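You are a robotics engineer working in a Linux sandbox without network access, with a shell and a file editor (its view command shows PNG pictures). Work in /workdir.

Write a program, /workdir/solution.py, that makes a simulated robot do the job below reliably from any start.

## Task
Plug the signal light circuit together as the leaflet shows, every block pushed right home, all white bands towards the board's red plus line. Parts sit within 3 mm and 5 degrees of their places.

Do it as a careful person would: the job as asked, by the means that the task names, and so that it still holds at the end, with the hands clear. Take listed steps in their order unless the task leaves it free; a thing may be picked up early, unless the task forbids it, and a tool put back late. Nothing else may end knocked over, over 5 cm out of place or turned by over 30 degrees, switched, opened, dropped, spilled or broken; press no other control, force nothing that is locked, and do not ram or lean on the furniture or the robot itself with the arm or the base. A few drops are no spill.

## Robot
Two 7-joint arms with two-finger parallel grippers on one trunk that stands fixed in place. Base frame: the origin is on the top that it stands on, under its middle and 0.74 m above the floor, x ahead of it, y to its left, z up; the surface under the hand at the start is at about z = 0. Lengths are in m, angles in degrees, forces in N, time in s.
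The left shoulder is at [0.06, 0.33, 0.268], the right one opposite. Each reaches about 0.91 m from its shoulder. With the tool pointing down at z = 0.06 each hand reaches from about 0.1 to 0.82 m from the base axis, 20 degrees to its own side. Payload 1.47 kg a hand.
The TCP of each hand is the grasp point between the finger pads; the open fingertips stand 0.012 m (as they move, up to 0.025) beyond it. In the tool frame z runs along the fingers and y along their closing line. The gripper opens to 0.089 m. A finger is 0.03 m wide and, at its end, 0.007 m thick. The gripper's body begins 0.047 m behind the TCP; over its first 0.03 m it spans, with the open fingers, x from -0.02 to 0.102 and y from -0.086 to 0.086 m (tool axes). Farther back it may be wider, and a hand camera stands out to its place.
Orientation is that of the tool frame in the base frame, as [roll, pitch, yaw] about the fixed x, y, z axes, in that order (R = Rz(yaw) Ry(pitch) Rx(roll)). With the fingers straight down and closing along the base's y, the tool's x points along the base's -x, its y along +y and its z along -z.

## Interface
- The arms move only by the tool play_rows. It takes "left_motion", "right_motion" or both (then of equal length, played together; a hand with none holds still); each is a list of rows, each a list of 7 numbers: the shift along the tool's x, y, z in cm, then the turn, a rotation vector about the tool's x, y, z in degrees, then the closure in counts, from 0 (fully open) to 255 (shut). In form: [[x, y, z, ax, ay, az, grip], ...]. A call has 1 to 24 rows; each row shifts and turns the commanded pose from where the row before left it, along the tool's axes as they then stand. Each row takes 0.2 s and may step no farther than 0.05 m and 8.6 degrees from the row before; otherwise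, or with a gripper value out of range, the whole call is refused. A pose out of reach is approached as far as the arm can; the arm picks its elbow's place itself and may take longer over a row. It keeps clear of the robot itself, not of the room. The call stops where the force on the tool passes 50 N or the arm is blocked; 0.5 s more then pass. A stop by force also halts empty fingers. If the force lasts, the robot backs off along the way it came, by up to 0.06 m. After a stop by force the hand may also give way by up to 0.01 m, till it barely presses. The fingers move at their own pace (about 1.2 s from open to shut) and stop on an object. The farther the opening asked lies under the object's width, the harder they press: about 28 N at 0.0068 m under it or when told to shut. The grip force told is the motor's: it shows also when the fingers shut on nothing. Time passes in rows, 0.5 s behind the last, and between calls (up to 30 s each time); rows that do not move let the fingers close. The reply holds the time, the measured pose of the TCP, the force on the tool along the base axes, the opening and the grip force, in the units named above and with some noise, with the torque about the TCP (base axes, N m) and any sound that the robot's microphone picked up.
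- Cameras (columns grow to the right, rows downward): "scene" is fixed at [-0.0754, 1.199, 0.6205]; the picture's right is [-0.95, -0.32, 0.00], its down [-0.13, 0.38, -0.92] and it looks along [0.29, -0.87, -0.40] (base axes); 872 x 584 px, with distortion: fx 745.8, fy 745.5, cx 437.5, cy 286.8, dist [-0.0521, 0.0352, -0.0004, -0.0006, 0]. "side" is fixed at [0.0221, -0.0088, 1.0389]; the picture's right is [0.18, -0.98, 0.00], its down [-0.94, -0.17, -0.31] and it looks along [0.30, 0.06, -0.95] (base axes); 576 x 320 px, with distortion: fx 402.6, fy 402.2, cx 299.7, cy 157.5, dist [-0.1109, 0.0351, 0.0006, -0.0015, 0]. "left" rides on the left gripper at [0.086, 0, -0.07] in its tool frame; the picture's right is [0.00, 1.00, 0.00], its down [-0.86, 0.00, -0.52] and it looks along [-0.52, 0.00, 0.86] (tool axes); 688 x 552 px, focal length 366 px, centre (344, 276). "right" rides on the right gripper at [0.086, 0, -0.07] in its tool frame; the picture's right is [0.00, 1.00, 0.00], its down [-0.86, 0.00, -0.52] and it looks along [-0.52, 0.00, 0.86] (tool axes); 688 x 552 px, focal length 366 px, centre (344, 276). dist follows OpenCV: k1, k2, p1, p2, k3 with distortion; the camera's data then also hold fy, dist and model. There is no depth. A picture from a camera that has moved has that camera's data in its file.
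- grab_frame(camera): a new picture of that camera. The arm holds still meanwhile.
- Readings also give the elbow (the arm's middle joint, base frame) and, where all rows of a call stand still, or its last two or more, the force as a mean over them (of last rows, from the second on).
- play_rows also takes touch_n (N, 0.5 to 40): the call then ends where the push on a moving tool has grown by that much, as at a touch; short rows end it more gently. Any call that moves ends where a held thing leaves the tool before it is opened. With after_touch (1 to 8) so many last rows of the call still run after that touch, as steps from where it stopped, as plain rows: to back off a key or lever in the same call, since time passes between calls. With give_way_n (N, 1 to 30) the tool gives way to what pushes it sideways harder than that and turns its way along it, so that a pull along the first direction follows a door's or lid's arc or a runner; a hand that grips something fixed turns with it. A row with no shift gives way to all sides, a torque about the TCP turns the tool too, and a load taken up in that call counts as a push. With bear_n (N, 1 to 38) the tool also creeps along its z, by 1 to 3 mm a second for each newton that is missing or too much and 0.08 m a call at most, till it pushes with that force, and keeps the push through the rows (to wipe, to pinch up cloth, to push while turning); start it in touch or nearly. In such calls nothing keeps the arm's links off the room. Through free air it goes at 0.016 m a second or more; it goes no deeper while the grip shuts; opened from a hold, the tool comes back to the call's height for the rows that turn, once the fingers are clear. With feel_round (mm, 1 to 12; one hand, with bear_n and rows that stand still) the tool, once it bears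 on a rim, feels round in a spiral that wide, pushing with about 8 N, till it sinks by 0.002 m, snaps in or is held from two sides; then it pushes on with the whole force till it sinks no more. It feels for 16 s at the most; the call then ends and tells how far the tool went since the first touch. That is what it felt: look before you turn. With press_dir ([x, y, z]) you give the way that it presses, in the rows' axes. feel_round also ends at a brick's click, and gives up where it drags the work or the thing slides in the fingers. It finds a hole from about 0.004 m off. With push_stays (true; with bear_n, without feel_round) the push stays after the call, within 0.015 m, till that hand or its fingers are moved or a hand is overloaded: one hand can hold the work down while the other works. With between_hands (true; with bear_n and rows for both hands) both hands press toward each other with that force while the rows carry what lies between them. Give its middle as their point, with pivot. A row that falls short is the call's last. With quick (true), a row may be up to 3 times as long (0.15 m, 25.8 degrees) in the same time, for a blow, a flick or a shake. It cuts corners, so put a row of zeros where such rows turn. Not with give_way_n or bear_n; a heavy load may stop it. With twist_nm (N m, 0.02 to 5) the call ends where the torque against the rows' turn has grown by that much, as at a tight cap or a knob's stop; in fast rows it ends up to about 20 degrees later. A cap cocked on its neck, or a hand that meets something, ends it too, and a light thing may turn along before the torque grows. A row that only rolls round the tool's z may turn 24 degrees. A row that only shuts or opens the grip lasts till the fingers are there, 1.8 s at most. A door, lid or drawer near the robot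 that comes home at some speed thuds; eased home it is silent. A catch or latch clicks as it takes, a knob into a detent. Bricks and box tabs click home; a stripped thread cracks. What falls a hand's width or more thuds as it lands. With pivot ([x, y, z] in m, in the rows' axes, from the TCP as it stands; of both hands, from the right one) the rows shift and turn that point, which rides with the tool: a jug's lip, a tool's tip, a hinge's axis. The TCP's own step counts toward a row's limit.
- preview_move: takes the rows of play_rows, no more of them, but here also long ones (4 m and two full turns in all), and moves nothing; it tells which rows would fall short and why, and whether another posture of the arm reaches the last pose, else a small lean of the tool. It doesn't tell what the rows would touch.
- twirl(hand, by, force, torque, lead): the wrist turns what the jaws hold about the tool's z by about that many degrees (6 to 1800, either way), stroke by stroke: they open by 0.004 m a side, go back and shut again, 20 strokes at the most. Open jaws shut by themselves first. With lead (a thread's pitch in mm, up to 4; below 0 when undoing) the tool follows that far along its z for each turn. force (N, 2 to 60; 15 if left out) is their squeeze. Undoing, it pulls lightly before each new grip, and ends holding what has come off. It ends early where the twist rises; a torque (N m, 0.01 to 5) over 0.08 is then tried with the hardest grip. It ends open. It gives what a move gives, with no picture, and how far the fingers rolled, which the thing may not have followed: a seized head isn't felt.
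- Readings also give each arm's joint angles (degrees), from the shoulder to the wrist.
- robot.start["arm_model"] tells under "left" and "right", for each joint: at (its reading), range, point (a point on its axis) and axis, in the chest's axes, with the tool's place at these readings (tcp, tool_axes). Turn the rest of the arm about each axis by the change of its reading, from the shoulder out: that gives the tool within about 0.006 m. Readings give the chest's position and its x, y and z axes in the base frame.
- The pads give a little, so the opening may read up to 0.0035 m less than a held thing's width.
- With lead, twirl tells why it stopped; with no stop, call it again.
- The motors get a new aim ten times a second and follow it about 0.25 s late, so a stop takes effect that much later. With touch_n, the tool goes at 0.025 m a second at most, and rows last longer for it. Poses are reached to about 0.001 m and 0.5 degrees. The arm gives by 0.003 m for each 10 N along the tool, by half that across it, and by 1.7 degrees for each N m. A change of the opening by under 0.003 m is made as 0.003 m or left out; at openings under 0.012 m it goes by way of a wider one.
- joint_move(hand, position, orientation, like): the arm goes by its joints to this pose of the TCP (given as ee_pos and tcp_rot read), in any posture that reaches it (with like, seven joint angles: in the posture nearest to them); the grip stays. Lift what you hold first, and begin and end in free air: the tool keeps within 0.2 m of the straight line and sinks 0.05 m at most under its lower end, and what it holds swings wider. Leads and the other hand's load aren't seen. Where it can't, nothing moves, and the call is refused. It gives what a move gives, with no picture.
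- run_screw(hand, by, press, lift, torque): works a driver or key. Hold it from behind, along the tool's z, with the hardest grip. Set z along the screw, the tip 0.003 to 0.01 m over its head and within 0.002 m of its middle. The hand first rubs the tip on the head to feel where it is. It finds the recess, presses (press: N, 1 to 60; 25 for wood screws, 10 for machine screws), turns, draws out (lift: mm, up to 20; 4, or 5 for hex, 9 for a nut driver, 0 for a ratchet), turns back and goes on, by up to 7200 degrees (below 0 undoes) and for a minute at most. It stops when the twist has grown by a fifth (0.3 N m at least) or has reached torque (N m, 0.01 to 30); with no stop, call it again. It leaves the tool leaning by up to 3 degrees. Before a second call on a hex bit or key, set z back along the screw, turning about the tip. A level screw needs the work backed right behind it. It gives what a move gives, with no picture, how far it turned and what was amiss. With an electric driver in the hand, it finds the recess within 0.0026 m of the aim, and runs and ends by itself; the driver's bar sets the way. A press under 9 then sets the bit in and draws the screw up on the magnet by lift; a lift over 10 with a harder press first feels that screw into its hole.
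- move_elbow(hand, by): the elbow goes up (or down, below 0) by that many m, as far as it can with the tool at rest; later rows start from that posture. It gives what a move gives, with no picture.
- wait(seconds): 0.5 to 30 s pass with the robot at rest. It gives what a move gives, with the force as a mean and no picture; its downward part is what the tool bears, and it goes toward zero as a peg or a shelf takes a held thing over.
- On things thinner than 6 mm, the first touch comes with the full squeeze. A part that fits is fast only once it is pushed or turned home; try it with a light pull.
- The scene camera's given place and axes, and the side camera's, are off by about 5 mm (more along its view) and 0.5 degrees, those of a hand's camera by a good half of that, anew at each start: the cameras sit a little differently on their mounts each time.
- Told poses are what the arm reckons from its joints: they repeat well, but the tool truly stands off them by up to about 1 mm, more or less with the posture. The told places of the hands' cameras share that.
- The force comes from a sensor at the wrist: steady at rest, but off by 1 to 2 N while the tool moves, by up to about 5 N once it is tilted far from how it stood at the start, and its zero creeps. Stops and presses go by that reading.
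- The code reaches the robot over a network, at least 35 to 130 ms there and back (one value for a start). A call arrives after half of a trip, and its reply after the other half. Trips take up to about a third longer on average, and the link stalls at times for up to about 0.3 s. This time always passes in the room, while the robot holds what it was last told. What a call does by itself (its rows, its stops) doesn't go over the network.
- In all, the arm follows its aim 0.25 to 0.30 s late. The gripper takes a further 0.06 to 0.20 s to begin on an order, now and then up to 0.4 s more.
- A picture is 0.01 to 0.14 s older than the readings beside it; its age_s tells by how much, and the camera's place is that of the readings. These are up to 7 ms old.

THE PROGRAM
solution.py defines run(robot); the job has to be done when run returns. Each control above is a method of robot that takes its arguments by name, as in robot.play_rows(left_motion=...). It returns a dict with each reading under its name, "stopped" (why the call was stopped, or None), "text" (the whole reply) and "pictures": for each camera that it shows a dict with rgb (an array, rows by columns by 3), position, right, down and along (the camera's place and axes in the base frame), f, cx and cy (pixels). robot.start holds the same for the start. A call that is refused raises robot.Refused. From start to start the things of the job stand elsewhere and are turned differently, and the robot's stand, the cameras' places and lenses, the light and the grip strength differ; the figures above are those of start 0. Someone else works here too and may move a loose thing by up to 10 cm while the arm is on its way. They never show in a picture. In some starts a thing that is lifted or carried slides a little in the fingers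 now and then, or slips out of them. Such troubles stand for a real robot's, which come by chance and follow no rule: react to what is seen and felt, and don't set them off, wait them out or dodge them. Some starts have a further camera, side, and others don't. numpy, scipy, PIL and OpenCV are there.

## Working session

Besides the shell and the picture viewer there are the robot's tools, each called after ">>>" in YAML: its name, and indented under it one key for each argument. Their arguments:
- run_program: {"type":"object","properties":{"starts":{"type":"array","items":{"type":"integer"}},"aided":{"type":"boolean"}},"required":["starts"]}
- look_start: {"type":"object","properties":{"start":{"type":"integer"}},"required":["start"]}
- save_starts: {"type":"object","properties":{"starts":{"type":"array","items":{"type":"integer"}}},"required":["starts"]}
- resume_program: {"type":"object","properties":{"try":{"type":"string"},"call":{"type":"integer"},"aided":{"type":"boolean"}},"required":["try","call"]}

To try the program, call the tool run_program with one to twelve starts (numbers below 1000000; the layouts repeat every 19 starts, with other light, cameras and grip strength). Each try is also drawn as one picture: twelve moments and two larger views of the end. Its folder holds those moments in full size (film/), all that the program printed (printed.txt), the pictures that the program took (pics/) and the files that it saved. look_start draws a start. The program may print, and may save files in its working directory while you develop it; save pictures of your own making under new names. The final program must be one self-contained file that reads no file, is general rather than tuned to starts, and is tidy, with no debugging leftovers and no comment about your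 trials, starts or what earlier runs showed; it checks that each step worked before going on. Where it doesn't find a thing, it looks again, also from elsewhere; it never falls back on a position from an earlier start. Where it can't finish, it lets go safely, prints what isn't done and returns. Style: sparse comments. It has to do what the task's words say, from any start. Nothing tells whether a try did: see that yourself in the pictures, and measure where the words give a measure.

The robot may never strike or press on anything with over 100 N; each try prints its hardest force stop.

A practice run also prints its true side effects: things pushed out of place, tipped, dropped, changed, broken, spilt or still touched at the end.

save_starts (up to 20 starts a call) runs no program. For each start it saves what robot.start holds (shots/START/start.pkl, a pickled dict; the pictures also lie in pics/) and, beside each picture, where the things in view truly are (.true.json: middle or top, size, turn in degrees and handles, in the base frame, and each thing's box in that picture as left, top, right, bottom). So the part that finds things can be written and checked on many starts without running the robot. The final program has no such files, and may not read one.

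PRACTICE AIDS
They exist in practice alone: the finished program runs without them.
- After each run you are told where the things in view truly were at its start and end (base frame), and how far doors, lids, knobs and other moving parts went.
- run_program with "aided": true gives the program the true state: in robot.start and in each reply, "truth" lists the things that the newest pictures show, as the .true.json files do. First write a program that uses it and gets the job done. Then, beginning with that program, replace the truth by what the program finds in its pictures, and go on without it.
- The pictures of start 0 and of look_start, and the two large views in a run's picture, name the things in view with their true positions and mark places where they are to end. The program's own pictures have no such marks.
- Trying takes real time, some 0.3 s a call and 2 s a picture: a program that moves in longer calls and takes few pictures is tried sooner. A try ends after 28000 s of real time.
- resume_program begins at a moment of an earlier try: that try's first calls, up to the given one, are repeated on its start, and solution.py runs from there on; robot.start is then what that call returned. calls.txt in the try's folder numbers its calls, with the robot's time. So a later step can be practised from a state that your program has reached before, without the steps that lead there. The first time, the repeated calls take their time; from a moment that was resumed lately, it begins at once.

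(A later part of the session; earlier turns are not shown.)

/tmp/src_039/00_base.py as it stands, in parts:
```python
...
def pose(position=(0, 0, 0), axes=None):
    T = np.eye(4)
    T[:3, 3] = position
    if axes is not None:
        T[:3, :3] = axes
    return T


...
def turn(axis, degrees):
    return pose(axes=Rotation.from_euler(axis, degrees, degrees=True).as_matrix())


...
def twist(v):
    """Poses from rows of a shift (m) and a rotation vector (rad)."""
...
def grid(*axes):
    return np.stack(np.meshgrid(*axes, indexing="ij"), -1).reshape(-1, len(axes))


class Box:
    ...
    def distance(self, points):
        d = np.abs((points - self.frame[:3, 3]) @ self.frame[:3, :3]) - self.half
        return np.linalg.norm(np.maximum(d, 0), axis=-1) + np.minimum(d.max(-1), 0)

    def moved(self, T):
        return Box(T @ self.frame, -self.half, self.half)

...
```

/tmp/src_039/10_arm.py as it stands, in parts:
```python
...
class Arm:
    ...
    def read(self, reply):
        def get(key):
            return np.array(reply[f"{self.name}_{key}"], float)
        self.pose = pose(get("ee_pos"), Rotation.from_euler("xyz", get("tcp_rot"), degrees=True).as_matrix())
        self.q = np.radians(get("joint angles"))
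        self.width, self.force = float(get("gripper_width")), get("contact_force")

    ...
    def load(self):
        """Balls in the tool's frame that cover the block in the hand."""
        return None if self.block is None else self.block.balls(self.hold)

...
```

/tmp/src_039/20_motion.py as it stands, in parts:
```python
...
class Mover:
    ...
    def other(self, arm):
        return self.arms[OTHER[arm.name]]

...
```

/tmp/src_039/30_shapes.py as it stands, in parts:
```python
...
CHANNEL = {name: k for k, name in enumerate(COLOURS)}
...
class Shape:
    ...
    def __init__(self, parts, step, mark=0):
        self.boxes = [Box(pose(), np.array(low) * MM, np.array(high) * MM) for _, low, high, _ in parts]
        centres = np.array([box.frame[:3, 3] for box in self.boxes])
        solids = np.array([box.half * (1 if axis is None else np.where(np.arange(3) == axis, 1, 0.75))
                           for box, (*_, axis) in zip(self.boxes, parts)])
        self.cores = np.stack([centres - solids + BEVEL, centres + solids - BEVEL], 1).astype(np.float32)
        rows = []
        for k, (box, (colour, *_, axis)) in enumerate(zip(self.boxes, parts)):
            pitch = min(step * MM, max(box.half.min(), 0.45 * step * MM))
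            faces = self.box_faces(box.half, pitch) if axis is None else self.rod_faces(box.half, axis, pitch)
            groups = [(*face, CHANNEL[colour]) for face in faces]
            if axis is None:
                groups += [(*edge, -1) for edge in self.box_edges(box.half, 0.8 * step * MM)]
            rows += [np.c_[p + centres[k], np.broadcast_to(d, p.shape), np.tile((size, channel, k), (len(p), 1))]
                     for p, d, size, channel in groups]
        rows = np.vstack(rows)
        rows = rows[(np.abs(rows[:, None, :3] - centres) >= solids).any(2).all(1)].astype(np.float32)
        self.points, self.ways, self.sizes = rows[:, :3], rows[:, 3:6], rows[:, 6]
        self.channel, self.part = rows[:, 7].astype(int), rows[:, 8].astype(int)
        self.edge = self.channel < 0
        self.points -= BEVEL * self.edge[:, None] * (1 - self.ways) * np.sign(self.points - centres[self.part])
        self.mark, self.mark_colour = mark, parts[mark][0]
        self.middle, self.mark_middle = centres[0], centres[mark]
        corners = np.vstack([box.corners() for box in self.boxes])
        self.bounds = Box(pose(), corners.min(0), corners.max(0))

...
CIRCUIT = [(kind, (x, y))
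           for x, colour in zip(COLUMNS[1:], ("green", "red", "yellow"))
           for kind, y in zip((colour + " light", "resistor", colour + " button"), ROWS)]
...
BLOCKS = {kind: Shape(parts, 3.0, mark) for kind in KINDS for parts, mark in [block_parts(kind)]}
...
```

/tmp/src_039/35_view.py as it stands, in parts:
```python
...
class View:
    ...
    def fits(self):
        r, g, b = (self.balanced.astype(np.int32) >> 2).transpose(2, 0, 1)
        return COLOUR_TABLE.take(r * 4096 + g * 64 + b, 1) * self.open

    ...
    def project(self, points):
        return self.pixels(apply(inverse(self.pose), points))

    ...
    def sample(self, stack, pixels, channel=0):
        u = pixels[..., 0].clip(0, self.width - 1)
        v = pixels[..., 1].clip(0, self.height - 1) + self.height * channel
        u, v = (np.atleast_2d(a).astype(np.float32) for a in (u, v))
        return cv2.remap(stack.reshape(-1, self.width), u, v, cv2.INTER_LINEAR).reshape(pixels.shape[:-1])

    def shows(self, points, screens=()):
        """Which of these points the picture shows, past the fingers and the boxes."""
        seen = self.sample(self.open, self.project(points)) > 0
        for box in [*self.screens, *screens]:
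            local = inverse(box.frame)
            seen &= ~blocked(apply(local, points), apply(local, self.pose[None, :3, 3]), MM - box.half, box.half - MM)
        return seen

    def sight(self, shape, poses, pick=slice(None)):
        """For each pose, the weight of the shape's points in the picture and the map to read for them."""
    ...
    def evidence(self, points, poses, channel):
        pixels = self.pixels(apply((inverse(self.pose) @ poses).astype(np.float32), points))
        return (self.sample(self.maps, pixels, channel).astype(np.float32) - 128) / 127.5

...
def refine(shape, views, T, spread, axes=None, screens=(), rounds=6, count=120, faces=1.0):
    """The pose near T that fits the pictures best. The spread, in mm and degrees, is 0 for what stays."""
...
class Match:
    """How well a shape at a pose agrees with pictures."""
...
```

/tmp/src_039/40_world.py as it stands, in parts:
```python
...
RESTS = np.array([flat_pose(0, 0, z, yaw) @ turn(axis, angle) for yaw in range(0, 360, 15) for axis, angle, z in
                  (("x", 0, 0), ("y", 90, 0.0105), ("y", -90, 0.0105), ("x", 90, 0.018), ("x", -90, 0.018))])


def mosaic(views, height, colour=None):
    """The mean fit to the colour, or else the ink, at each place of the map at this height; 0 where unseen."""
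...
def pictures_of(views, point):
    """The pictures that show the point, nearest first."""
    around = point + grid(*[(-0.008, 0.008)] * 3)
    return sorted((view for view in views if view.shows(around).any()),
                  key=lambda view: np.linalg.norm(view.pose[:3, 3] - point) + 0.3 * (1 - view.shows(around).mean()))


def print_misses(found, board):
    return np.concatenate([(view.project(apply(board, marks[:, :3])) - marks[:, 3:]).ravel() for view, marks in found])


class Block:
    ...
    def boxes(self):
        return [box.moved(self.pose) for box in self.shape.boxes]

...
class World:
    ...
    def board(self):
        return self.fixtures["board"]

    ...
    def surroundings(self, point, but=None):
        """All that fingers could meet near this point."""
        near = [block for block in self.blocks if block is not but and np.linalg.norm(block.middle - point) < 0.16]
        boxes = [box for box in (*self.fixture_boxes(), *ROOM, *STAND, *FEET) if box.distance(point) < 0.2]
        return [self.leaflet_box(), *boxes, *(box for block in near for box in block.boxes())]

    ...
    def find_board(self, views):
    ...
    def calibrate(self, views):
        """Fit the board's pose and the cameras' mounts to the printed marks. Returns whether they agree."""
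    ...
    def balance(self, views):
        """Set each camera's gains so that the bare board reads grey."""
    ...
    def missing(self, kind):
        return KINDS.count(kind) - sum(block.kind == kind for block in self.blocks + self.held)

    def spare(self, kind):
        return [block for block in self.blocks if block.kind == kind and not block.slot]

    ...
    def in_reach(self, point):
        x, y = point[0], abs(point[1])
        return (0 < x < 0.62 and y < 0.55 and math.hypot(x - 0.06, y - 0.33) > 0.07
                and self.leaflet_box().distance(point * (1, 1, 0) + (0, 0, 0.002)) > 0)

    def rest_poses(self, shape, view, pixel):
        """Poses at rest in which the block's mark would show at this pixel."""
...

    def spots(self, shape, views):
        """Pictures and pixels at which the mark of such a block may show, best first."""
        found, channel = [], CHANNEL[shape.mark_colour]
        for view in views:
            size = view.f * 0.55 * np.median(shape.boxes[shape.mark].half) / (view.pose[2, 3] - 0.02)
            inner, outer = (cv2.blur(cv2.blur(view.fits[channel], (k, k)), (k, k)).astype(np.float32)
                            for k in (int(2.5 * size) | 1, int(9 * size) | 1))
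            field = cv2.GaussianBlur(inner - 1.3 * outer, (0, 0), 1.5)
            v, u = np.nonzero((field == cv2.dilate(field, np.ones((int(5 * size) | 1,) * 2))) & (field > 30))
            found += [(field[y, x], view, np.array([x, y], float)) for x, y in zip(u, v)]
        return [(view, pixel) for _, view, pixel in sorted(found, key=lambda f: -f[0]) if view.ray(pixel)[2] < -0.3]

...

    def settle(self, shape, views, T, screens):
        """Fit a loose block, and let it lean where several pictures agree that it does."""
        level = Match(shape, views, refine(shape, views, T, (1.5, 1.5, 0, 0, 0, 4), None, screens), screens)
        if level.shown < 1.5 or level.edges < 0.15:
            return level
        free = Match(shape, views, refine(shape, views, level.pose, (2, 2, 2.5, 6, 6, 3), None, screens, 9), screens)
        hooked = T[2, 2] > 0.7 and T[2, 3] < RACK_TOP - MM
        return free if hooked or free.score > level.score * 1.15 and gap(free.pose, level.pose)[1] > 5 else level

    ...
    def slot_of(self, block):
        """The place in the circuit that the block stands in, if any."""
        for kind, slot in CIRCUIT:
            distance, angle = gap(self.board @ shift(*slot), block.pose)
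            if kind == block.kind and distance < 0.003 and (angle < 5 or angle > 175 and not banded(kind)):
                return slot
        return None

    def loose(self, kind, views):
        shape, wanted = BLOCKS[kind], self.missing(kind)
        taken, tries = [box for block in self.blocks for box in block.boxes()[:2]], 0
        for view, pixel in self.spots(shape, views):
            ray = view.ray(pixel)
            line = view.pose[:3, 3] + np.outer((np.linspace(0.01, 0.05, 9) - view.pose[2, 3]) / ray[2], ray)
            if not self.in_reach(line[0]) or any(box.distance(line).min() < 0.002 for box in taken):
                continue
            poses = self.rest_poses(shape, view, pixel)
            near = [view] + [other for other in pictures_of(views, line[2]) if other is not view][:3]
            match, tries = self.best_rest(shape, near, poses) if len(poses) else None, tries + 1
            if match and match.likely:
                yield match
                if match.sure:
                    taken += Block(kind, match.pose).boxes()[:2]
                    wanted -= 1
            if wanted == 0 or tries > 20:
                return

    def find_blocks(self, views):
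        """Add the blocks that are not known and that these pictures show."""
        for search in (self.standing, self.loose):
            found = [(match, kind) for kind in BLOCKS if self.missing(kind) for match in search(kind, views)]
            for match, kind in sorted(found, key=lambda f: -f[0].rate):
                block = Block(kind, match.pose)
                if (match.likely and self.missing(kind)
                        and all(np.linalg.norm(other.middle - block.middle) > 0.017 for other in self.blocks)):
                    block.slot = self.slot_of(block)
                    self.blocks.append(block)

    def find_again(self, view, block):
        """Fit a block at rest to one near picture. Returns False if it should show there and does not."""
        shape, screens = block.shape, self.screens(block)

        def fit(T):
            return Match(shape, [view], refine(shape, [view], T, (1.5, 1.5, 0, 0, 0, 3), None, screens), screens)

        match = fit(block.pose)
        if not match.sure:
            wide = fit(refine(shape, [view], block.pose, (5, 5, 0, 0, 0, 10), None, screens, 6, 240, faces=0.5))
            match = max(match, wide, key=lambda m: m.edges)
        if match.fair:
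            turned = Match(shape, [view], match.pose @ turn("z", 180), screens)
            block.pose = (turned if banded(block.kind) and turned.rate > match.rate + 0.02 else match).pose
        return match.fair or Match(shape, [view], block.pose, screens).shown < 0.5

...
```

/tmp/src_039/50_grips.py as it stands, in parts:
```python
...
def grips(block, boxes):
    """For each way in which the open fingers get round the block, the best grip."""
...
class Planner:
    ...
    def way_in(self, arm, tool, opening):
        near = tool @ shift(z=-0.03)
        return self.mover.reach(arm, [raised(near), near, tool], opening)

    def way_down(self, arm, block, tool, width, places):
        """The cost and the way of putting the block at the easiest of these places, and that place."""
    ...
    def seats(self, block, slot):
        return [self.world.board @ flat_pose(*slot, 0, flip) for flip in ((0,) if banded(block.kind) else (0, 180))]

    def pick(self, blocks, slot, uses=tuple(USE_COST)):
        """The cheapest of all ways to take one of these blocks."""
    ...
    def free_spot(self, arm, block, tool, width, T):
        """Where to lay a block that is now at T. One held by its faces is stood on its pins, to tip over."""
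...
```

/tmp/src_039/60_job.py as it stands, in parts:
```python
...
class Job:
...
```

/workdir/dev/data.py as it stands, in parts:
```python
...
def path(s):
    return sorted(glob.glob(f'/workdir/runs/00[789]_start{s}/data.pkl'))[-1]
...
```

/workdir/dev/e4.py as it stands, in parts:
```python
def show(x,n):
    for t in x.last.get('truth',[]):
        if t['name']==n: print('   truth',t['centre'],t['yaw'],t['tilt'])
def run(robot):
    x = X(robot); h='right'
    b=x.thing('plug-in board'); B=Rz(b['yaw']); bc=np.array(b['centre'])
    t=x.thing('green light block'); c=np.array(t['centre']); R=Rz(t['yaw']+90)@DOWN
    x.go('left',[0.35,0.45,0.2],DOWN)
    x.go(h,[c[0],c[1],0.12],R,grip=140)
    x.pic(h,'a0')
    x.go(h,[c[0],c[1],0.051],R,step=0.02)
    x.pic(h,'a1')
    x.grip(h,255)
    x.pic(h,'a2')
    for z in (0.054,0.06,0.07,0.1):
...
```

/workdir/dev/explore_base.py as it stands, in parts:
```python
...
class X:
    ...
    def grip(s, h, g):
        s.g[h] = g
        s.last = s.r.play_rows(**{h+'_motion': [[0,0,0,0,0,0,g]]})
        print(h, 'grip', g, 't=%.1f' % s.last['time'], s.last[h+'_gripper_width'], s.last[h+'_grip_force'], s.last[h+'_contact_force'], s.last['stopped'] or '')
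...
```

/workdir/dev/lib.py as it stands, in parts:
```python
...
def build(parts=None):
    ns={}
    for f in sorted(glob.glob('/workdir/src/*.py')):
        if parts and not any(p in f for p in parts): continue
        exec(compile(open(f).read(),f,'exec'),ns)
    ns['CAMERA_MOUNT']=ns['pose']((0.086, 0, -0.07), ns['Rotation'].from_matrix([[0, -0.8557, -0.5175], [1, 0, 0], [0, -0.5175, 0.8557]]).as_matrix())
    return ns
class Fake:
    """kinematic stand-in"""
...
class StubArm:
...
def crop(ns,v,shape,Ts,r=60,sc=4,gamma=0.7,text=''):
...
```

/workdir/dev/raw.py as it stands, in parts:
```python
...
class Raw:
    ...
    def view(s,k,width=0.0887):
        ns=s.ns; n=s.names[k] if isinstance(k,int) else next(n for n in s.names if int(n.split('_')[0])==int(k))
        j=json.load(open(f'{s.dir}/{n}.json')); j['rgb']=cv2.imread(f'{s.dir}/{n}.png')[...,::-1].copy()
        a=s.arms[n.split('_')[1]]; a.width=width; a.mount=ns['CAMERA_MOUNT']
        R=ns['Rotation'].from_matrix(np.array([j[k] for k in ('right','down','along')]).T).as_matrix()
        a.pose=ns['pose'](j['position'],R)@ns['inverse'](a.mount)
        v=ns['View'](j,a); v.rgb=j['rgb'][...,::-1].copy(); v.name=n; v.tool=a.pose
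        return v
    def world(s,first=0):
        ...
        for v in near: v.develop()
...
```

View /tmp/m3.png

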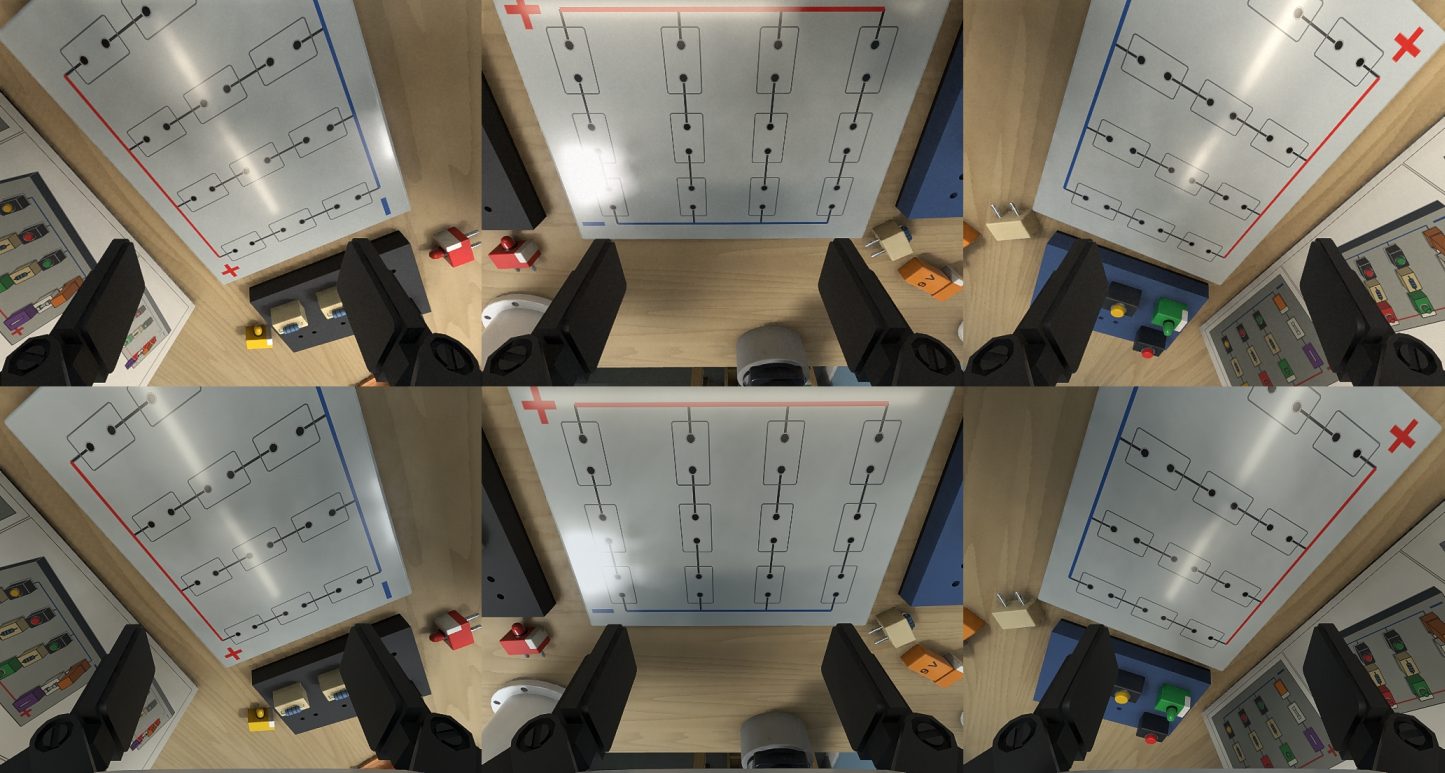

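```bash
cd /workdir && cat > dev/t_calib.py <<'E'
import sys; sys.path.insert(0,'/workdir/dev')
from lib import *
import os,itertools
np.set_printoptions(precision=2,suppress=True,linewidth=200)
ns=build()
pm=ns['print_misses']; last={}
def pm2(found,board):
    last['found']=found; last['m']=pm(found,board); last['board']=board; return last['m']
ns['print_misses']=pm2
def head(run,n):
    out=[]
    with open(f'/workdir/runs/{run}/views.pkl','rb') as f:
        for _ in range(n):
            try: out.append(pickle.load(f))
            except EOFError: break
    return out
runs=sorted(d for d in os.listdir('/workdir/runs') if d[:3] in ('021','022','027','028','036','038','040') and os.path.exists(f'/workdir/runs/{d}/views.pkl'))[int(sys.argv[1])::2]
for run in runs:
    R=head(run,14); arms={h:StubArm(h) for h in ('left','right')}; vs=[]
    import cv2
    for r in R:
        a=arms[r['hand']]; d=r['arms'][r['hand']]; a.pose,a.mount,a.width=d['pose'],d['mount'],d['width']
        o=r['arms']['left' if r['hand']=='right' else 'right']
        vs.append(ns['View'](dict(rgb=cv2.imdecode(r['png'],1),f=r['f'],cx=r['centre'][0]+0.5,cy=r['centre'][1]+0.5),a,[b.moved(o['pose']) for b in ns['gripper_boxes'](o['width'])]))
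    w=ns['World']()
    if len(vs)<14 or not w.find_board(vs[:8]): print(run,'no'); continue
    w.balance(vs); ok=w.calibrate(vs)
    print(run,ok,'%.2f'%np.median(np.abs(last['m'])),'p90 %.2f'%np.percentile(np.abs(last['m']),90),flush=True)
E
(OMP_NUM_THREADS=1 python3 dev/t_calib.py 0 > /tmp/c0.txt 2>&1 & OMP_NUM_THREADS=1 python3 dev/t_calib.py 1 > /tmp/c1.txt 2>&1; wait); cat /tmp/c0.txt /tmp/c1.txt | sort -k3 -n | awk '{printf "%s %s %s %s | ", substr($1,10),$2,$3,$5} NR%5==0{print ""}'
echo; for d in runs/036_* runs/038_* runs/040_*; do grep -E " home \[[0-9]+, " $d/log.txt | awk -v d=$d '{for(i=1;i<=NF;i++) if($i ~ /^z-?[0-9]/){z=substr($i,2)+0; if(z>m||n==0)m=z; n++}} END{printf "%s %d max %.1f | ", substr(d,15),n,m}'; done
```

```text
124 no   | 151 False 0.10 0.25 | 102 True 0.11 0.32 | 151 True 0.12 0.34 | 138 True 0.13 0.34 | 
1938 True 0.15 0.38 | 104 True 0.16 0.40 | 120 True 0.16 0.38 | 2185 True 0.16 0.37 | 109 True 0.17 0.38 | 
122 True 0.17 0.58 | 128 True 0.17 0.45 | 133 True 0.18 0.42 | 154 True 0.18 0.45 | 101 True 0.20 0.51 | 
106 True 0.20 0.51 | 153 True 0.20 0.65 | 159 True 0.20 0.66 | 129 True 0.21 0.44 | 131 True 0.21 0.59 | 
164 True 0.21 0.64 | 137 True 0.22 0.51 | 156 True 0.22 0.52 | 2071 True 0.23 0.76 | 108 True 0.24 0.56 | 
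132 True 0.24 0.75 | 2223 True 0.24 0.67 | 121 True 0.25 0.64 | 152 True 0.26 0.65 | 100 True 0.27 0.92 | 
127 True 0.27 0.84 | 130 True 0.27 0.74 | 136 True 0.27 0.62 | 141 True 0.28 0.62 | 155 True 0.28 0.78 | 
134 True 0.29 0.56 | 143 True 0.30 0.90 | 146 True 0.30 0.72 | 157 True 0.31 0.81 | 158 True 0.34 0.99 | 
2166 True 0.36 1.41 | 126 True 0.38 1.17 | 125 True 0.39 1.32 | 107 True 0.40 1.28 | 135 True 0.43 1.45 | 
103 True 0.44 1.26 | 105 True 0.44 1.39 | 150 True 0.47 1.09 | 123 True 0.58 1.46 | 163 True 0.58 2.76 | 
169 False 0.63 1.70 | 
150 12 max 0.1 | 151 0 max 0.0 | 152 12 max 0.9 | 153 12 max 0.2 | 154 12 max 0.3 | 155 12 max 0.2 | 156 12 max 0.8 | 157 12 max 0.5 | 158 12 max 0.2 | 159 12 max 0.1 | 151 12 max 0.4 | 1938 12 max 0.3 | 2071 12 max 0.1 | 2166 12 max 0.8 | 2185 12 max 0.0 | 2223 12 max 0.0 | 163 12 max 1.1 | 164 12 max 0.3 | 169 12 max 0.8 | 
```

```bash
cd /workdir && cat dev/t_job.py; cat dev/t_survey.py; cat dev/v_sheet.py; ls shots | tr '\n' ' '; echo; grep -lE "left the tool|is not in the (left|right)" runs/0{21,22,27,28,36,38,39,40}_*/printed.txt; grep -hE "Starting afresh" runs/0{21,22,27,28,36,38,39,40}_*/printed.txt | sed -E 's/(green|red|yellow) (light|button)|resistor|battery|fuse|link/X/; s/left|right/H/' | sort | uniq -c | sort -rn
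```

```text
import sys,time; sys.path.insert(0,'/workdir/dev')
from lib import *
np.set_printoptions(linewidth=200,precision=3,suppress=True)
ns=build(); globals().update(ns)
class F(Fake):
    want=0.0
    def wait(s,seconds): s.t+=seconds; return s.reply()
    def play_rows(s,**k):
        h='left' if 'left_motion' in k else 'right'; rows=k[h+'_motion']; a=s.arms[h]; w0=a.width; c0=getattr(a,'c',0)
        r=Fake.play_rows(s,**k); a.c=rows[-1][6]
        a.width=(w0 if c0==255 else s.want) if a.c==255 else min(0.0887,0.0893-0.000352*a.c)
        r=s.reply(r['text']+(' snap' if k.get('touch_n')==22 else ''))
        if r['text'].startswith('short'): print('   SHORT',h,a.pose[:3,3],np.degrees(a.q).round())
        if k.get('touch_n')==3: r['stopped']="touch row's line"
        return r
    def grab_frame(s,camera): return dict(pictures={camera:dict(rgb=np.zeros((40,40,3),np.uint8),f=366,cx=344,cy=276)})
for s in map(int,sys.argv[1:]):
    r=F(s,ns); J=Job(r); w=J.world; t0=time.time()
    _,fx,lf=pickle.load(open(f'/tmp/calib{s}.pkl','rb')); first=[1]
    def find_board(v): w.fixtures.setdefault('board',fx['board']); return True
    def find_leaflet(v): w.leaflet=lf
    def find_racks(v): w.fixtures.update(fx)
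    def find_blocks(v):
        w.blocks=[Block(k,T) for k,T,r in pickle.load(open(f'/workdir/dev/blocks{s}.pkl','rb'))] if first else keep[0]
        first.clear()
    keep=[None]; sv=J.survey
    def survey(*a): keep[0]=list(w.blocks); sv(*a)
    J.survey=survey
    w.find_board,w.find_leaflet,w.find_racks,w.find_blocks=find_board,find_leaflet,find_racks,find_blocks
    w.calibrate=w.track_board=w.find_again=lambda *a:True; w.seat_height=lambda *a:0.0
    J.check_hold=lambda *a:None
    co=J.close_on
    def close_on(arm,block,grip): r.want=grip.width; co(arm,block,grip); r.want=0
    J.close_on=close_on
    J.run()
    print(s,'sim %.0f real %.0f calls %d joint %d'%(r.t,time.time()-t0,len(r.log),sum(l[1]=='joint' for l in r.log)),flush=True)
"""margins of the first survey in logged runs"""
import sys,os,time; sys.path.insert(0,'/workdir/dev')
from lib import *
np.set_printoptions(linewidth=200,precision=1,suppress=True)
ns=build(); globals().update(ns)
D=[d for d in sorted(glob.glob('/workdir/runs/0*_start*')) if os.path.basename(d)>='018' and os.path.exists(d+'/views.pkl')]
for d in [d for d in D if '151' not in d][int(sys.argv[1])::2]:
    R=[]
    with open(d+'/views.pkl','rb') as f:
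        try:
            for k in range(15): R.append(pickle.load(f))
        except EOFError: pass
    arms={h:StubArm(h) for h in ('left','right')}; vs=[]
    for r in R[:14]:
        if r['tag']!='look_from': break
        a=arms[r['hand']]; a.__dict__.update(r['arms'][r['hand']]); o=r['arms'][OTHER[r['hand']]]
        vs.append(View(dict(rgb=cv2.imdecode(r['png'],1),f=r['f'],cx=r['centre'][0]+0.5,cy=r['centre'][1]+0.5),a,[b.moved(o['pose']) for b in gripper_boxes(o['width'])]))
    w=World(); v=vs[:8]; ok=w.find_board(v); w.balance(v); w.find_leaflet(v); ok&=w.calibrate(vs); ok&=w.track_board(v); w.find_racks(v); w.find_leaflet(v); w.find_blocks(v)
    out=[]
    for b in w.blocks:
        m=Match(b.shape,pictures_of(v,b.middle)[:4],b.pose,w.screens(b))
        if m.edges<0.33 or m.body<0.6 or m.mark<0.36: out.append('%s(%s) e%.2f b%.2f m%.2f s%.1f'%(b.kind,'up' if b.pose[2,2]>0.7 else 'ly',m.edges,m.body,m.mark,m.shown))
    if len(R)>14:
        for k,T,_ in R[14]['blocks']:
            g=min((gap(T,b.pose)[0] for b in w.blocks if b.kind==k),default=1)
            if g>0.0015: out.append('CHANGED %s %.1f'%(k,1000*g))
        for k,T in R[14]['fixtures'].items():
            g=gap(T,w.fixtures[k])
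            if g[0]>0.001 or 0.7<g[1]<179.3: out.append('FIX %s %.1f %.1f'%(k,1000*g[0],g[1]))
        g=gap(R[14]['leaflet'],w.leaflet) if R[14]['leaflet'] is not None else (0,0)
        if g[0]>0.007 or g[1]>2.5: out.append('LEAF %.1f %.1f'%(1000*g[0],g[1]))
    clip=np.mean([(x.picture.max(2)>=253).mean() for x in v])
    print(os.path.basename(d),ok,len(w.blocks),'clip %.2f'%clip,arms['left'].gains.round(2).tolist(),arms['right'].gains.round(2).tolist(),'; '.join(out),flush=True)
import sys,cv2,numpy as np
S=sys.argv[1:]
ims=[]
for s in S:
    for h in ('left','right'):
        im=cv2.resize(cv2.imread(f'/workdir/shots/{s}/pics/000_{h}.png'),(206,166),interpolation=cv2.INTER_AREA)
        cv2.putText(im,s+h[0],(2,12),0,0.4,(0,255,255),1); ims.append(im)
while len(ims)%8: ims.append(0*ims[0])
cv2.imwrite('/tmp/m.png',np.vstack([np.hstack(ims[k:k+8]) for k in range(0,len(ims),8)]))
0 1 10 11 12 13 14 15 16 17 18 1900 1919 1938 1957 1976 1995 2 2014 2033 2052 2071 2090 2109 2128 2147 2166 2185 2204 2223 2242 2261 3 4 5 6 7 8 9 
runs/036_start154/printed.txt
runs/039_start164/printed.txt
     20 Starting afresh: the board was not found.
     11 Starting afresh: the H hand did not get hold of the X.
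      8 Starting afresh: the X is not where it was.
      7 Starting afresh: the H hand's goal is out of reach.
      4 Starting afresh: the pictures of the board do not agree.
      4 Starting afresh: the X is not in its place.
      3 Starting afresh: the H arm found no way.
      2 Starting afresh: the board is not where it was.
      2 Starting afresh: the H hand met something.
      2 Starting afresh: the H hand did not get up.
      2 Starting afresh: the H arm found no way to the other hand.
      1 Starting afresh: there is no way to take the X.
      1 Starting afresh: the fingertips did not meet the X.
      1 Starting afresh: the X met something above the board.
      1 Starting afresh: the X is not in the H hand.
      1 Starting afresh: the H arm was stopped on its way.
      1 Starting afresh: stopped (H hand): the held thing left the tool.
```

```bash
cd /workdir && cat > /tmp/p164.py <<'E'
import sys,time; sys.path.insert(0,'/workdir/dev')
from raw import *
np.set_printoptions(precision=3,suppress=True,linewidth=200)
ns=build(); globals().update(ns); r=Raw(ns,'039_start164'); w,sv,near,ok=r.world()
i=[int(n.split('_')[0]) for n in r.names].index(354)
w.find_blocks([r.view(k) for k in range(i,i+8)])
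pickle.dump((w.fixtures,w.leaflet,[(b.kind,b.pose) for b in w.blocks]),open('/tmp/w164.pkl','wb'))
J=Job(Fake(12,ns)); J.world.fixtures,J.world.leaflet,J.world.blocks=w.fixtures,w.leaflet,w.blocks
b=w.spare('green light')[0]; print(b.pose); slot=CIRCUIT[0][1]
for g in grips(b,w.surroundings(b.middle)):
    T=b.pose@g.tool; out=[]
    for arm in J.arms:
        way=J.planner.way_in(arm,T,g.opening)
        then=way and (J.planner.way_down(arm,b,g.tool,g.width,J.planner.seats(b,slot)) if g.use=='plug' else J.planner.free_spot(arm,b,g.tool,g.width,b.pose))
        out.append((way and round(way.cost,1),then and round(then[0],1)))
    print(g.use,round(g.cost,1),g.width,T[:3,2],T[:3,0],out)
p=J.planner.pick([b],slot); print(p and (p.cost,p.grip.use))
E
OMP_NUM_THREADS=1 python3 /tmp/p164.py
```

```text
[[-0.091 -0.     0.996  0.345]
 [ 0.996 -0.     0.091  0.095]
 [ 0.     1.     0.     0.046]
 [ 0.     0.     0.     1.   ]]
shift 5.3 0.021 [ 0.704  0.064 -0.707] [-0.704 -0.064 -0.707] [(np.float64(0.6), None), (np.float64(0.5), None)]
shift 5.0 0.021 [ 0.704  0.064 -0.707] [0.704 0.064 0.707] [(np.float64(0.6), None), (np.float64(0.6), None)]
shift 4.6 0.021 [ 0.498  0.045 -0.866] [-0.862 -0.079 -0.5  ] [(np.float64(0.4), None), (np.float64(0.2), None)]
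shift 4.6 0.021 [ 0.498  0.045 -0.866] [0.862 0.079 0.5  ] [(np.float64(0.3), None), (np.float64(0.3), None)]
shift 4.3 0.021 [ 0.258  0.024 -0.966] [-0.962 -0.088 -0.259] [(np.float64(0.2), None), (np.float64(0.1), None)]
shift 4.3 0.021 [ 0.258  0.024 -0.966] [0.962 0.088 0.259] [(np.float64(0.1), None), (np.float64(0.2), None)]
shift 4.1 0.021 [ 0.  0. -1.] [-0.996 -0.091 -0.   ] [(np.float64(0.2), None), (np.float64(0.0), None)]
shift 4.1 0.021 [ 0.  0. -1.] [0.996 0.091 0.   ] [(np.float64(0.1), None), (np.float64(0.1), None)]
shift 4.3 0.021 [-0.258 -0.024 -0.966] [-0.962 -0.088  0.259] [(np.float64(0.2), None), (np.float64(0.1), None)]
shift 4.3 0.021 [-0.258 -0.024 -0.966] [ 0.962  0.088 -0.259] [(np.float64(0.1), None), (np.float64(0.2), None)]
shift 4.6 0.021 [-0.498 -0.045 -0.866] [-0.862 -0.079  0.5  ] [(np.float64(0.2), None), (np.float64(0.2), None)]
shift 4.6 0.021 [-0.498 -0.045 -0.866] [ 0.862  0.079 -0.5  ] [(np.float64(0.1), None), (np.float64(0.3), None)]
plug 2.4 0.021 [-0.704 -0.064 -0.707] [-0.704 -0.064  0.707] [(np.float64(1.0), None), (np.float64(1.0), None)]
shift 4.4 0.0507 [ 0.045 -0.498 -0.866] [-0.079  0.862 -0.5  ] [(np.float64(0.3), None), (np.float64(0.2), None)]
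shift 4.4 0.0507 [ 0.045 -0.498 -0.866] [ 0.079 -0.862  0.5  ] [(np.float64(0.4), None), (np.float64(0.3), None)]
shift 4.1 0.0507 [ 0.024 -0.258 -0.966] [-0.088  0.962 -0.259] [(np.float64(0.1), None), (np.float64(0.1), None)]
shift 4.1 0.0507 [ 0.024 -0.258 -0.966] [ 0.088 -0.962  0.259] [(np.float64(0.2), None), (np.float64(0.2), None)]
shift 4.0 0.0507 [ 0. -0. -1.] [-0.091  0.996 -0.   ] [(np.float64(0.1), None), (np.float64(0.1), None)]
shift 4.0 0.0507 [ 0. -0. -1.] [ 0.091 -0.996  0.   ] [(np.float64(0.1), None), (np.float64(0.2), None)]
shift 4.1 0.0507 [-0.024  0.258 -0.966] [-0.088  0.962  0.259] [(np.float64(0.1), None), (np.float64(0.1), None)]
shift 4.1 0.0507 [-0.024  0.258 -0.966] [ 0.088 -0.962 -0.259] [(np.float64(0.1), None), (np.float64(0.2), None)]
shift 4.4 0.0507 [-0.045  0.498 -0.866] [-0.079  0.862  0.5  ] [(np.float64(0.1), None), (np.float64(0.3), None)]
shift 4.4 0.0507 [-0.045  0.498 -0.866] [ 0.079 -0.862 -0.5  ] [(np.float64(0.1), None), (np.float64(0.4), None)]
None
```

```bash
cd /workdir && python3 - <<'E'
import re
p='src/30_shapes.py'; s=open(p).read()
s=s.replace('''        self.mark, self.mark_colour = mark, parts[mark][0]
''','''        self.mark, self.colours = mark, [colour for colour, *_ in parts]
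''')
open(p,'w').write(s)

p='src/40_world.py'; s=open(p).read()
s=s.replace('''("x", 90, 0.018), ("x", -90, 0.018))])
''','''("x", 90, 0.018), ("x", -90, 0.018))])
TUMBLES = np.array([turn("ZYZ", (yaw, tilt, roll)) for yaw in range(0, 360, 20) for tilt in range(0, 181, 20)
                    for roll in np.linspace(0, 360, 1 + round(15 * math.sin(math.radians(tilt))), endpoint=False)])
''')
old=s[s.index('    def spots(self, shape, views):'):s.index('    def settle(self')]
new='''    def spots(self, shape, part, views):
        """Pictures, pixels and stretches of their rays at which this part of such a block may be, best first."""
        found, channel = [], CHANNEL[shape.colours[part]]
        for view in views:
            size = view.f * 0.55 * np.median(shape.boxes[part].half) / (view.pose[2, 3] - 0.02)
            inner, outer = (cv2.blur(cv2.blur(view.fits[channel], (k, k)), (k, k)).astype(np.float32)
                            for k in (int(2.5 * size) | 1, int(9 * size) | 1))
            field = cv2.GaussianBlur(inner - 1.3 * outer, (0, 0), 1.5)
            v, u = np.nonzero((field == cv2.dilate(field, np.ones((int(5 * size) | 1,) * 2))) & (field > 30))
            found += [(field[y, x], view, np.array([x, y], float)) for x, y in zip(u, v)]
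        taken = [box for block in self.blocks for box in block.boxes()[:2]]
        for _, view, pixel in sorted(found, key=lambda f: -f[0]):
            ray = view.ray(pixel)
            line = view.pose[:3, 3] + np.outer((np.arange(2, 15) * 0.005 - view.pose[2, 3]) / min(ray[2], -0.1), ray)
            if ray[2] < -0.3 and self.in_reach(line[0]) and not crosses(line[:9], taken):
                yield view, pixel, line

    def best_rest(self, shape, views, poses):
        """The best fit that can be reached from these poses by sliding and turning on the level."""
        screens = self.screens()
        nudges = 0.5 * np.median(shape.boxes[shape.mark].half) * grid((-1, 0, 1), (-1, 0, 1), [0])
        starts = best_poses(shape, views, poses, nudges, 5)
        if max(Match(shape, views, T, screens).edges for T in starts[:3]) < 0.08:
            return None
        matches = [Match(shape, views, refine(shape, views, T, (2, 2, 0, 0, 0, 6), None, screens, 3, 60), screens)
                   for T in starts]
        T = max(matches, key=lambda m: m.score).pose
        return self.settle(shape, views, T, screens)

    def best_tumble(self, shape, views, middle):
        """The best fit in any orientation, with the block's middle near this point."""
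        screens, nudges = self.screens(), 0.004 * np.vstack([np.zeros(3), np.eye(3), -np.eye(3)])
        starts = best_poses(shape, views, pose(middle) @ TUMBLES @ pose(-shape.middle), nudges, 24)
        for spread, rounds, keep in ((1, 3, 6), (0.6, 6, 2), (0.3, 6, 1)):
            spread = spread * np.array([3, 3, 3, 10, 10, 10])
            matches = [Match(shape, views, refine(shape, views, T, spread, None, screens, rounds), screens)
                       for T in starts]
            matches.sort(key=lambda m: -m.score)
            starts = [match.pose for match in matches[:keep]]
        return matches[0]

'''
s=s.replace(old,new)
old=s[s.index('    def loose(self, kind, views):'):s.index('    def find_again(self')]
new='''    def loose(self, kind, views):
        """Matches for such a block at rest on the table, the board or a rack."""
        shape, wanted, taken, tries = BLOCKS[kind], self.missing(kind), [], 0
        for view, pixel, line in self.spots(shape, shape.mark, views):
            if crosses(line[:9], taken):
                continue
            poses = self.rest_poses(shape, view, pixel)
            near = [view] + [other for other in pictures_of(views, line[2]) if other is not view][:3]
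            match, tries = self.best_rest(shape, near, poses) if len(poses) else None, tries + 1
            if match and match.likely:
                yield match
                if match.sure:
                    taken += Block(kind, match.pose).boxes()[:2]
                    wanted -= 1
            if wanted == 0 or tries > 20:
                return

    def fallen(self, kind, views):
        """Matches for such a block however it has come to lie."""
        shape, screens, middles = BLOCKS[kind], self.screens(), []
        channel, ball = CHANNEL[shape.colours[0]], grid(*[(-0.007, 0, 0.007)] * 3)
        for _, _, line in itertools.islice(self.spots(shape, 0, views), 30):
            points = (line[:, None] + ball).reshape(-1, 3)
            fill = sum((view.sample(view.fits, view.project(points), channel) / 255 - 0.4) * view.shows(points, screens)
                       for view in views).reshape(len(line), -1).mean(1)
            middles.append((fill.max(), line[fill.argmax()]))
        tried = []
        for fill, middle in sorted(middles, key=lambda m: -m[0]):
            if fill > 0.1 and len(tried) < 4 and all(np.linalg.norm(middle - other) > 0.012 for other in tried):
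                tried.append(middle)
                yield self.best_tumble(shape, pictures_of(views, middle)[:4], middle)

    def find_blocks(self, views):
        """Add the blocks that are not known and that these pictures show."""
        for search in (self.standing, self.loose):
            found = [(match, kind) for kind in BLOCKS if self.missing(kind) for match in search(kind, views)]
            for match, kind in sorted(found, key=lambda f: -f[0].rate):
                block = Block(kind, match.pose)
                if (match.likely and self.missing(kind)
                        and all(np.linalg.norm(other.middle - block.middle) > 0.017 for other in self.blocks)):
                    block.slot = self.slot_of(block)
                    self.blocks.append(block)

'''
s=s.replace(old,new)
s=s.replace('''def print_misses(found, board):''','''def crosses(line, boxes):
    return any(box.distance(line).min() < 0.002 for box in boxes)


def best_poses(shape, views, poses, nudges, count):
    """So many of the poses as fit the pictures best at a glance, each with the best of the nudges."""
    pick, moves, scores = slice(None, None, 3), twist(np.c_[nudges, 0 * nudges]), 0
    for view in views:
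        weight, channel = view.sight(shape, poses, pick)
        scores += np.array([(weight * view.evidence(shape.points[pick], T @ poses, channel)).sum(1) for T in moves])
    return [moves[scores[:, k].argmax()] @ poses[k] for k in np.argsort(-scores.max(0))[:count]]


def print_misses(found, board):''')
open(p,'w').write(s)
E
cat > /tmp/r164.py <<'E'
import sys,time; sys.path.insert(0,'/workdir/dev')
from raw import *
np.set_printoptions(precision=3,suppress=True,linewidth=200)
ns=build(); r=Raw(ns,'039_start164'); w,sv,near,ok=r.world(); print(ok,w.board[:3,3],len(ns['TUMBLES']),[len(s.points) for s in ns['BLOCKS'].values()])
globals().update({k:ns[k] for k in ('Match','BLOCKS','pictures_of','RESTS')})
ims=[]
def d(m): return 'up %s e%.2f b%.2f m%.2f s%.2f score %.0f rate %.3f'%(m.pose[2,:3],m.edges,m.body,m.mark,m.shown,m.score,m.rate)
for first,extra in (('098',None),('137','130'),('194',None),('248',None),('301',None),('354',None)):
    i=[int(n.split('_')[0]) for n in r.names].index(int(first))
    vs=[r.view(k) for k in range(i,i+8)]+([r.view(extra,0.033)] if extra else [])
    w.blocks=[]; w.find_blocks(vs); print(first,len(w.blocks))
    b=w.spare('green light')[0]; w.blocks.remove(b)
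    nv=pictures_of(vs,b.middle)[:4]; print('  level',d(Match(b.shape,nv,b.pose,w.screens(b))))
    t=time.time(); M=list(w.fallen('green light',vs))
    for m in M: print('  fallen',m.pose[:3,3],d(m))
    print('  time',time.time()-t)
    ims.append(np.hstack([crop(ns,v,b.shape,[M[0].pose],r=45,sc=2,text=v.name) for v in (nv*2)[:4]]))
cv2.imwrite('/tmp/m2.png',np.vstack([np.hstack(ims[k:k+2]) for k in (0,2,4)]))
E
OMP_NUM_THREADS=1 python3 /tmp/r164.py
```

```text
True [0.336 0.07  0.028] 1728 [889, 822, 940, 889, 940, 889, 940, 936, 848, 1355]
098 12
  level up [0.001 0.23  0.973] e0.29 b0.76 m0.76 s3.94 score 1475 rate 0.229
  fallen [0.326 0.085 0.031] up [-0.039 -0.333  0.942] e0.31 b0.68 m0.68 s3.89 score 1207 rate 0.195
  fallen [0.332 0.085 0.056] up [ 0.002  0.68  -0.733] e0.47 b0.86 m0.86 s4.00 score 2149 rate 0.316
  time 4.176474094390869
137 12
  level up [0.027 0.214 0.976] e0.35 b0.82 m0.82 s3.96 score 1737 rate 0.291
  fallen [0.326 0.085 0.031] up [ 0.031 -0.151  0.988] e0.29 b0.76 m0.76 s3.95 score 1501 rate 0.256
  fallen [0.332 0.085 0.056] up [-0.013  0.679 -0.734] e0.51 b0.90 m0.90 s4.00 score 2196 rate 0.362
  time 4.23671817779541
194 12
  level up [0.071 0.181 0.981] e0.28 b0.87 m0.87 s3.93 score 1875 rate 0.311
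  fallen [0.377 0.095 0.056] up [-0.007  0.623 -0.782] e0.49 b0.91 m0.91 s3.92 score 2405 rate 0.372
  time 2.118243455886841
248 12
  level up [-0.042  0.206  0.978] e0.32 b0.88 m0.88 s3.93 score 2013 rate 0.321
  fallen [0.372 0.096 0.056] up [-0.017  0.663 -0.748] e0.47 b0.91 m0.91 s3.91 score 2309 rate 0.360
  fallen [0.372 0.096 0.055] up [ 0.015  0.646 -0.763] e0.50 b0.91 m0.91 s3.94 score 2341 rate 0.374
  time 4.045352220535278
301 12
  level up [0.074 0.179 0.981] e0.27 b0.87 m0.87 s3.94 score 1823 rate 0.299
  fallen [0.378 0.096 0.056] up [-0.013  0.609 -0.793] e0.46 b0.91 m0.91 s3.95 score 2299 rate 0.361
  time 2.0991315841674805
354 12
  level up [0. 1. 0.] e0.55 b0.80 m0.80 s4.00 score 2036 rate 0.323
  fallen [0.345 0.095 0.046] up [-0.013  1.     0.014] e0.58 b0.88 m0.88 s3.84 score 2119 rate 0.357
  fallen [0.345 0.095 0.046] up [-0.004  1.     0.019] e0.55 b0.82 m0.82 s4.00 score 2082 rate 0.328
  time 4.2580554485321045
```

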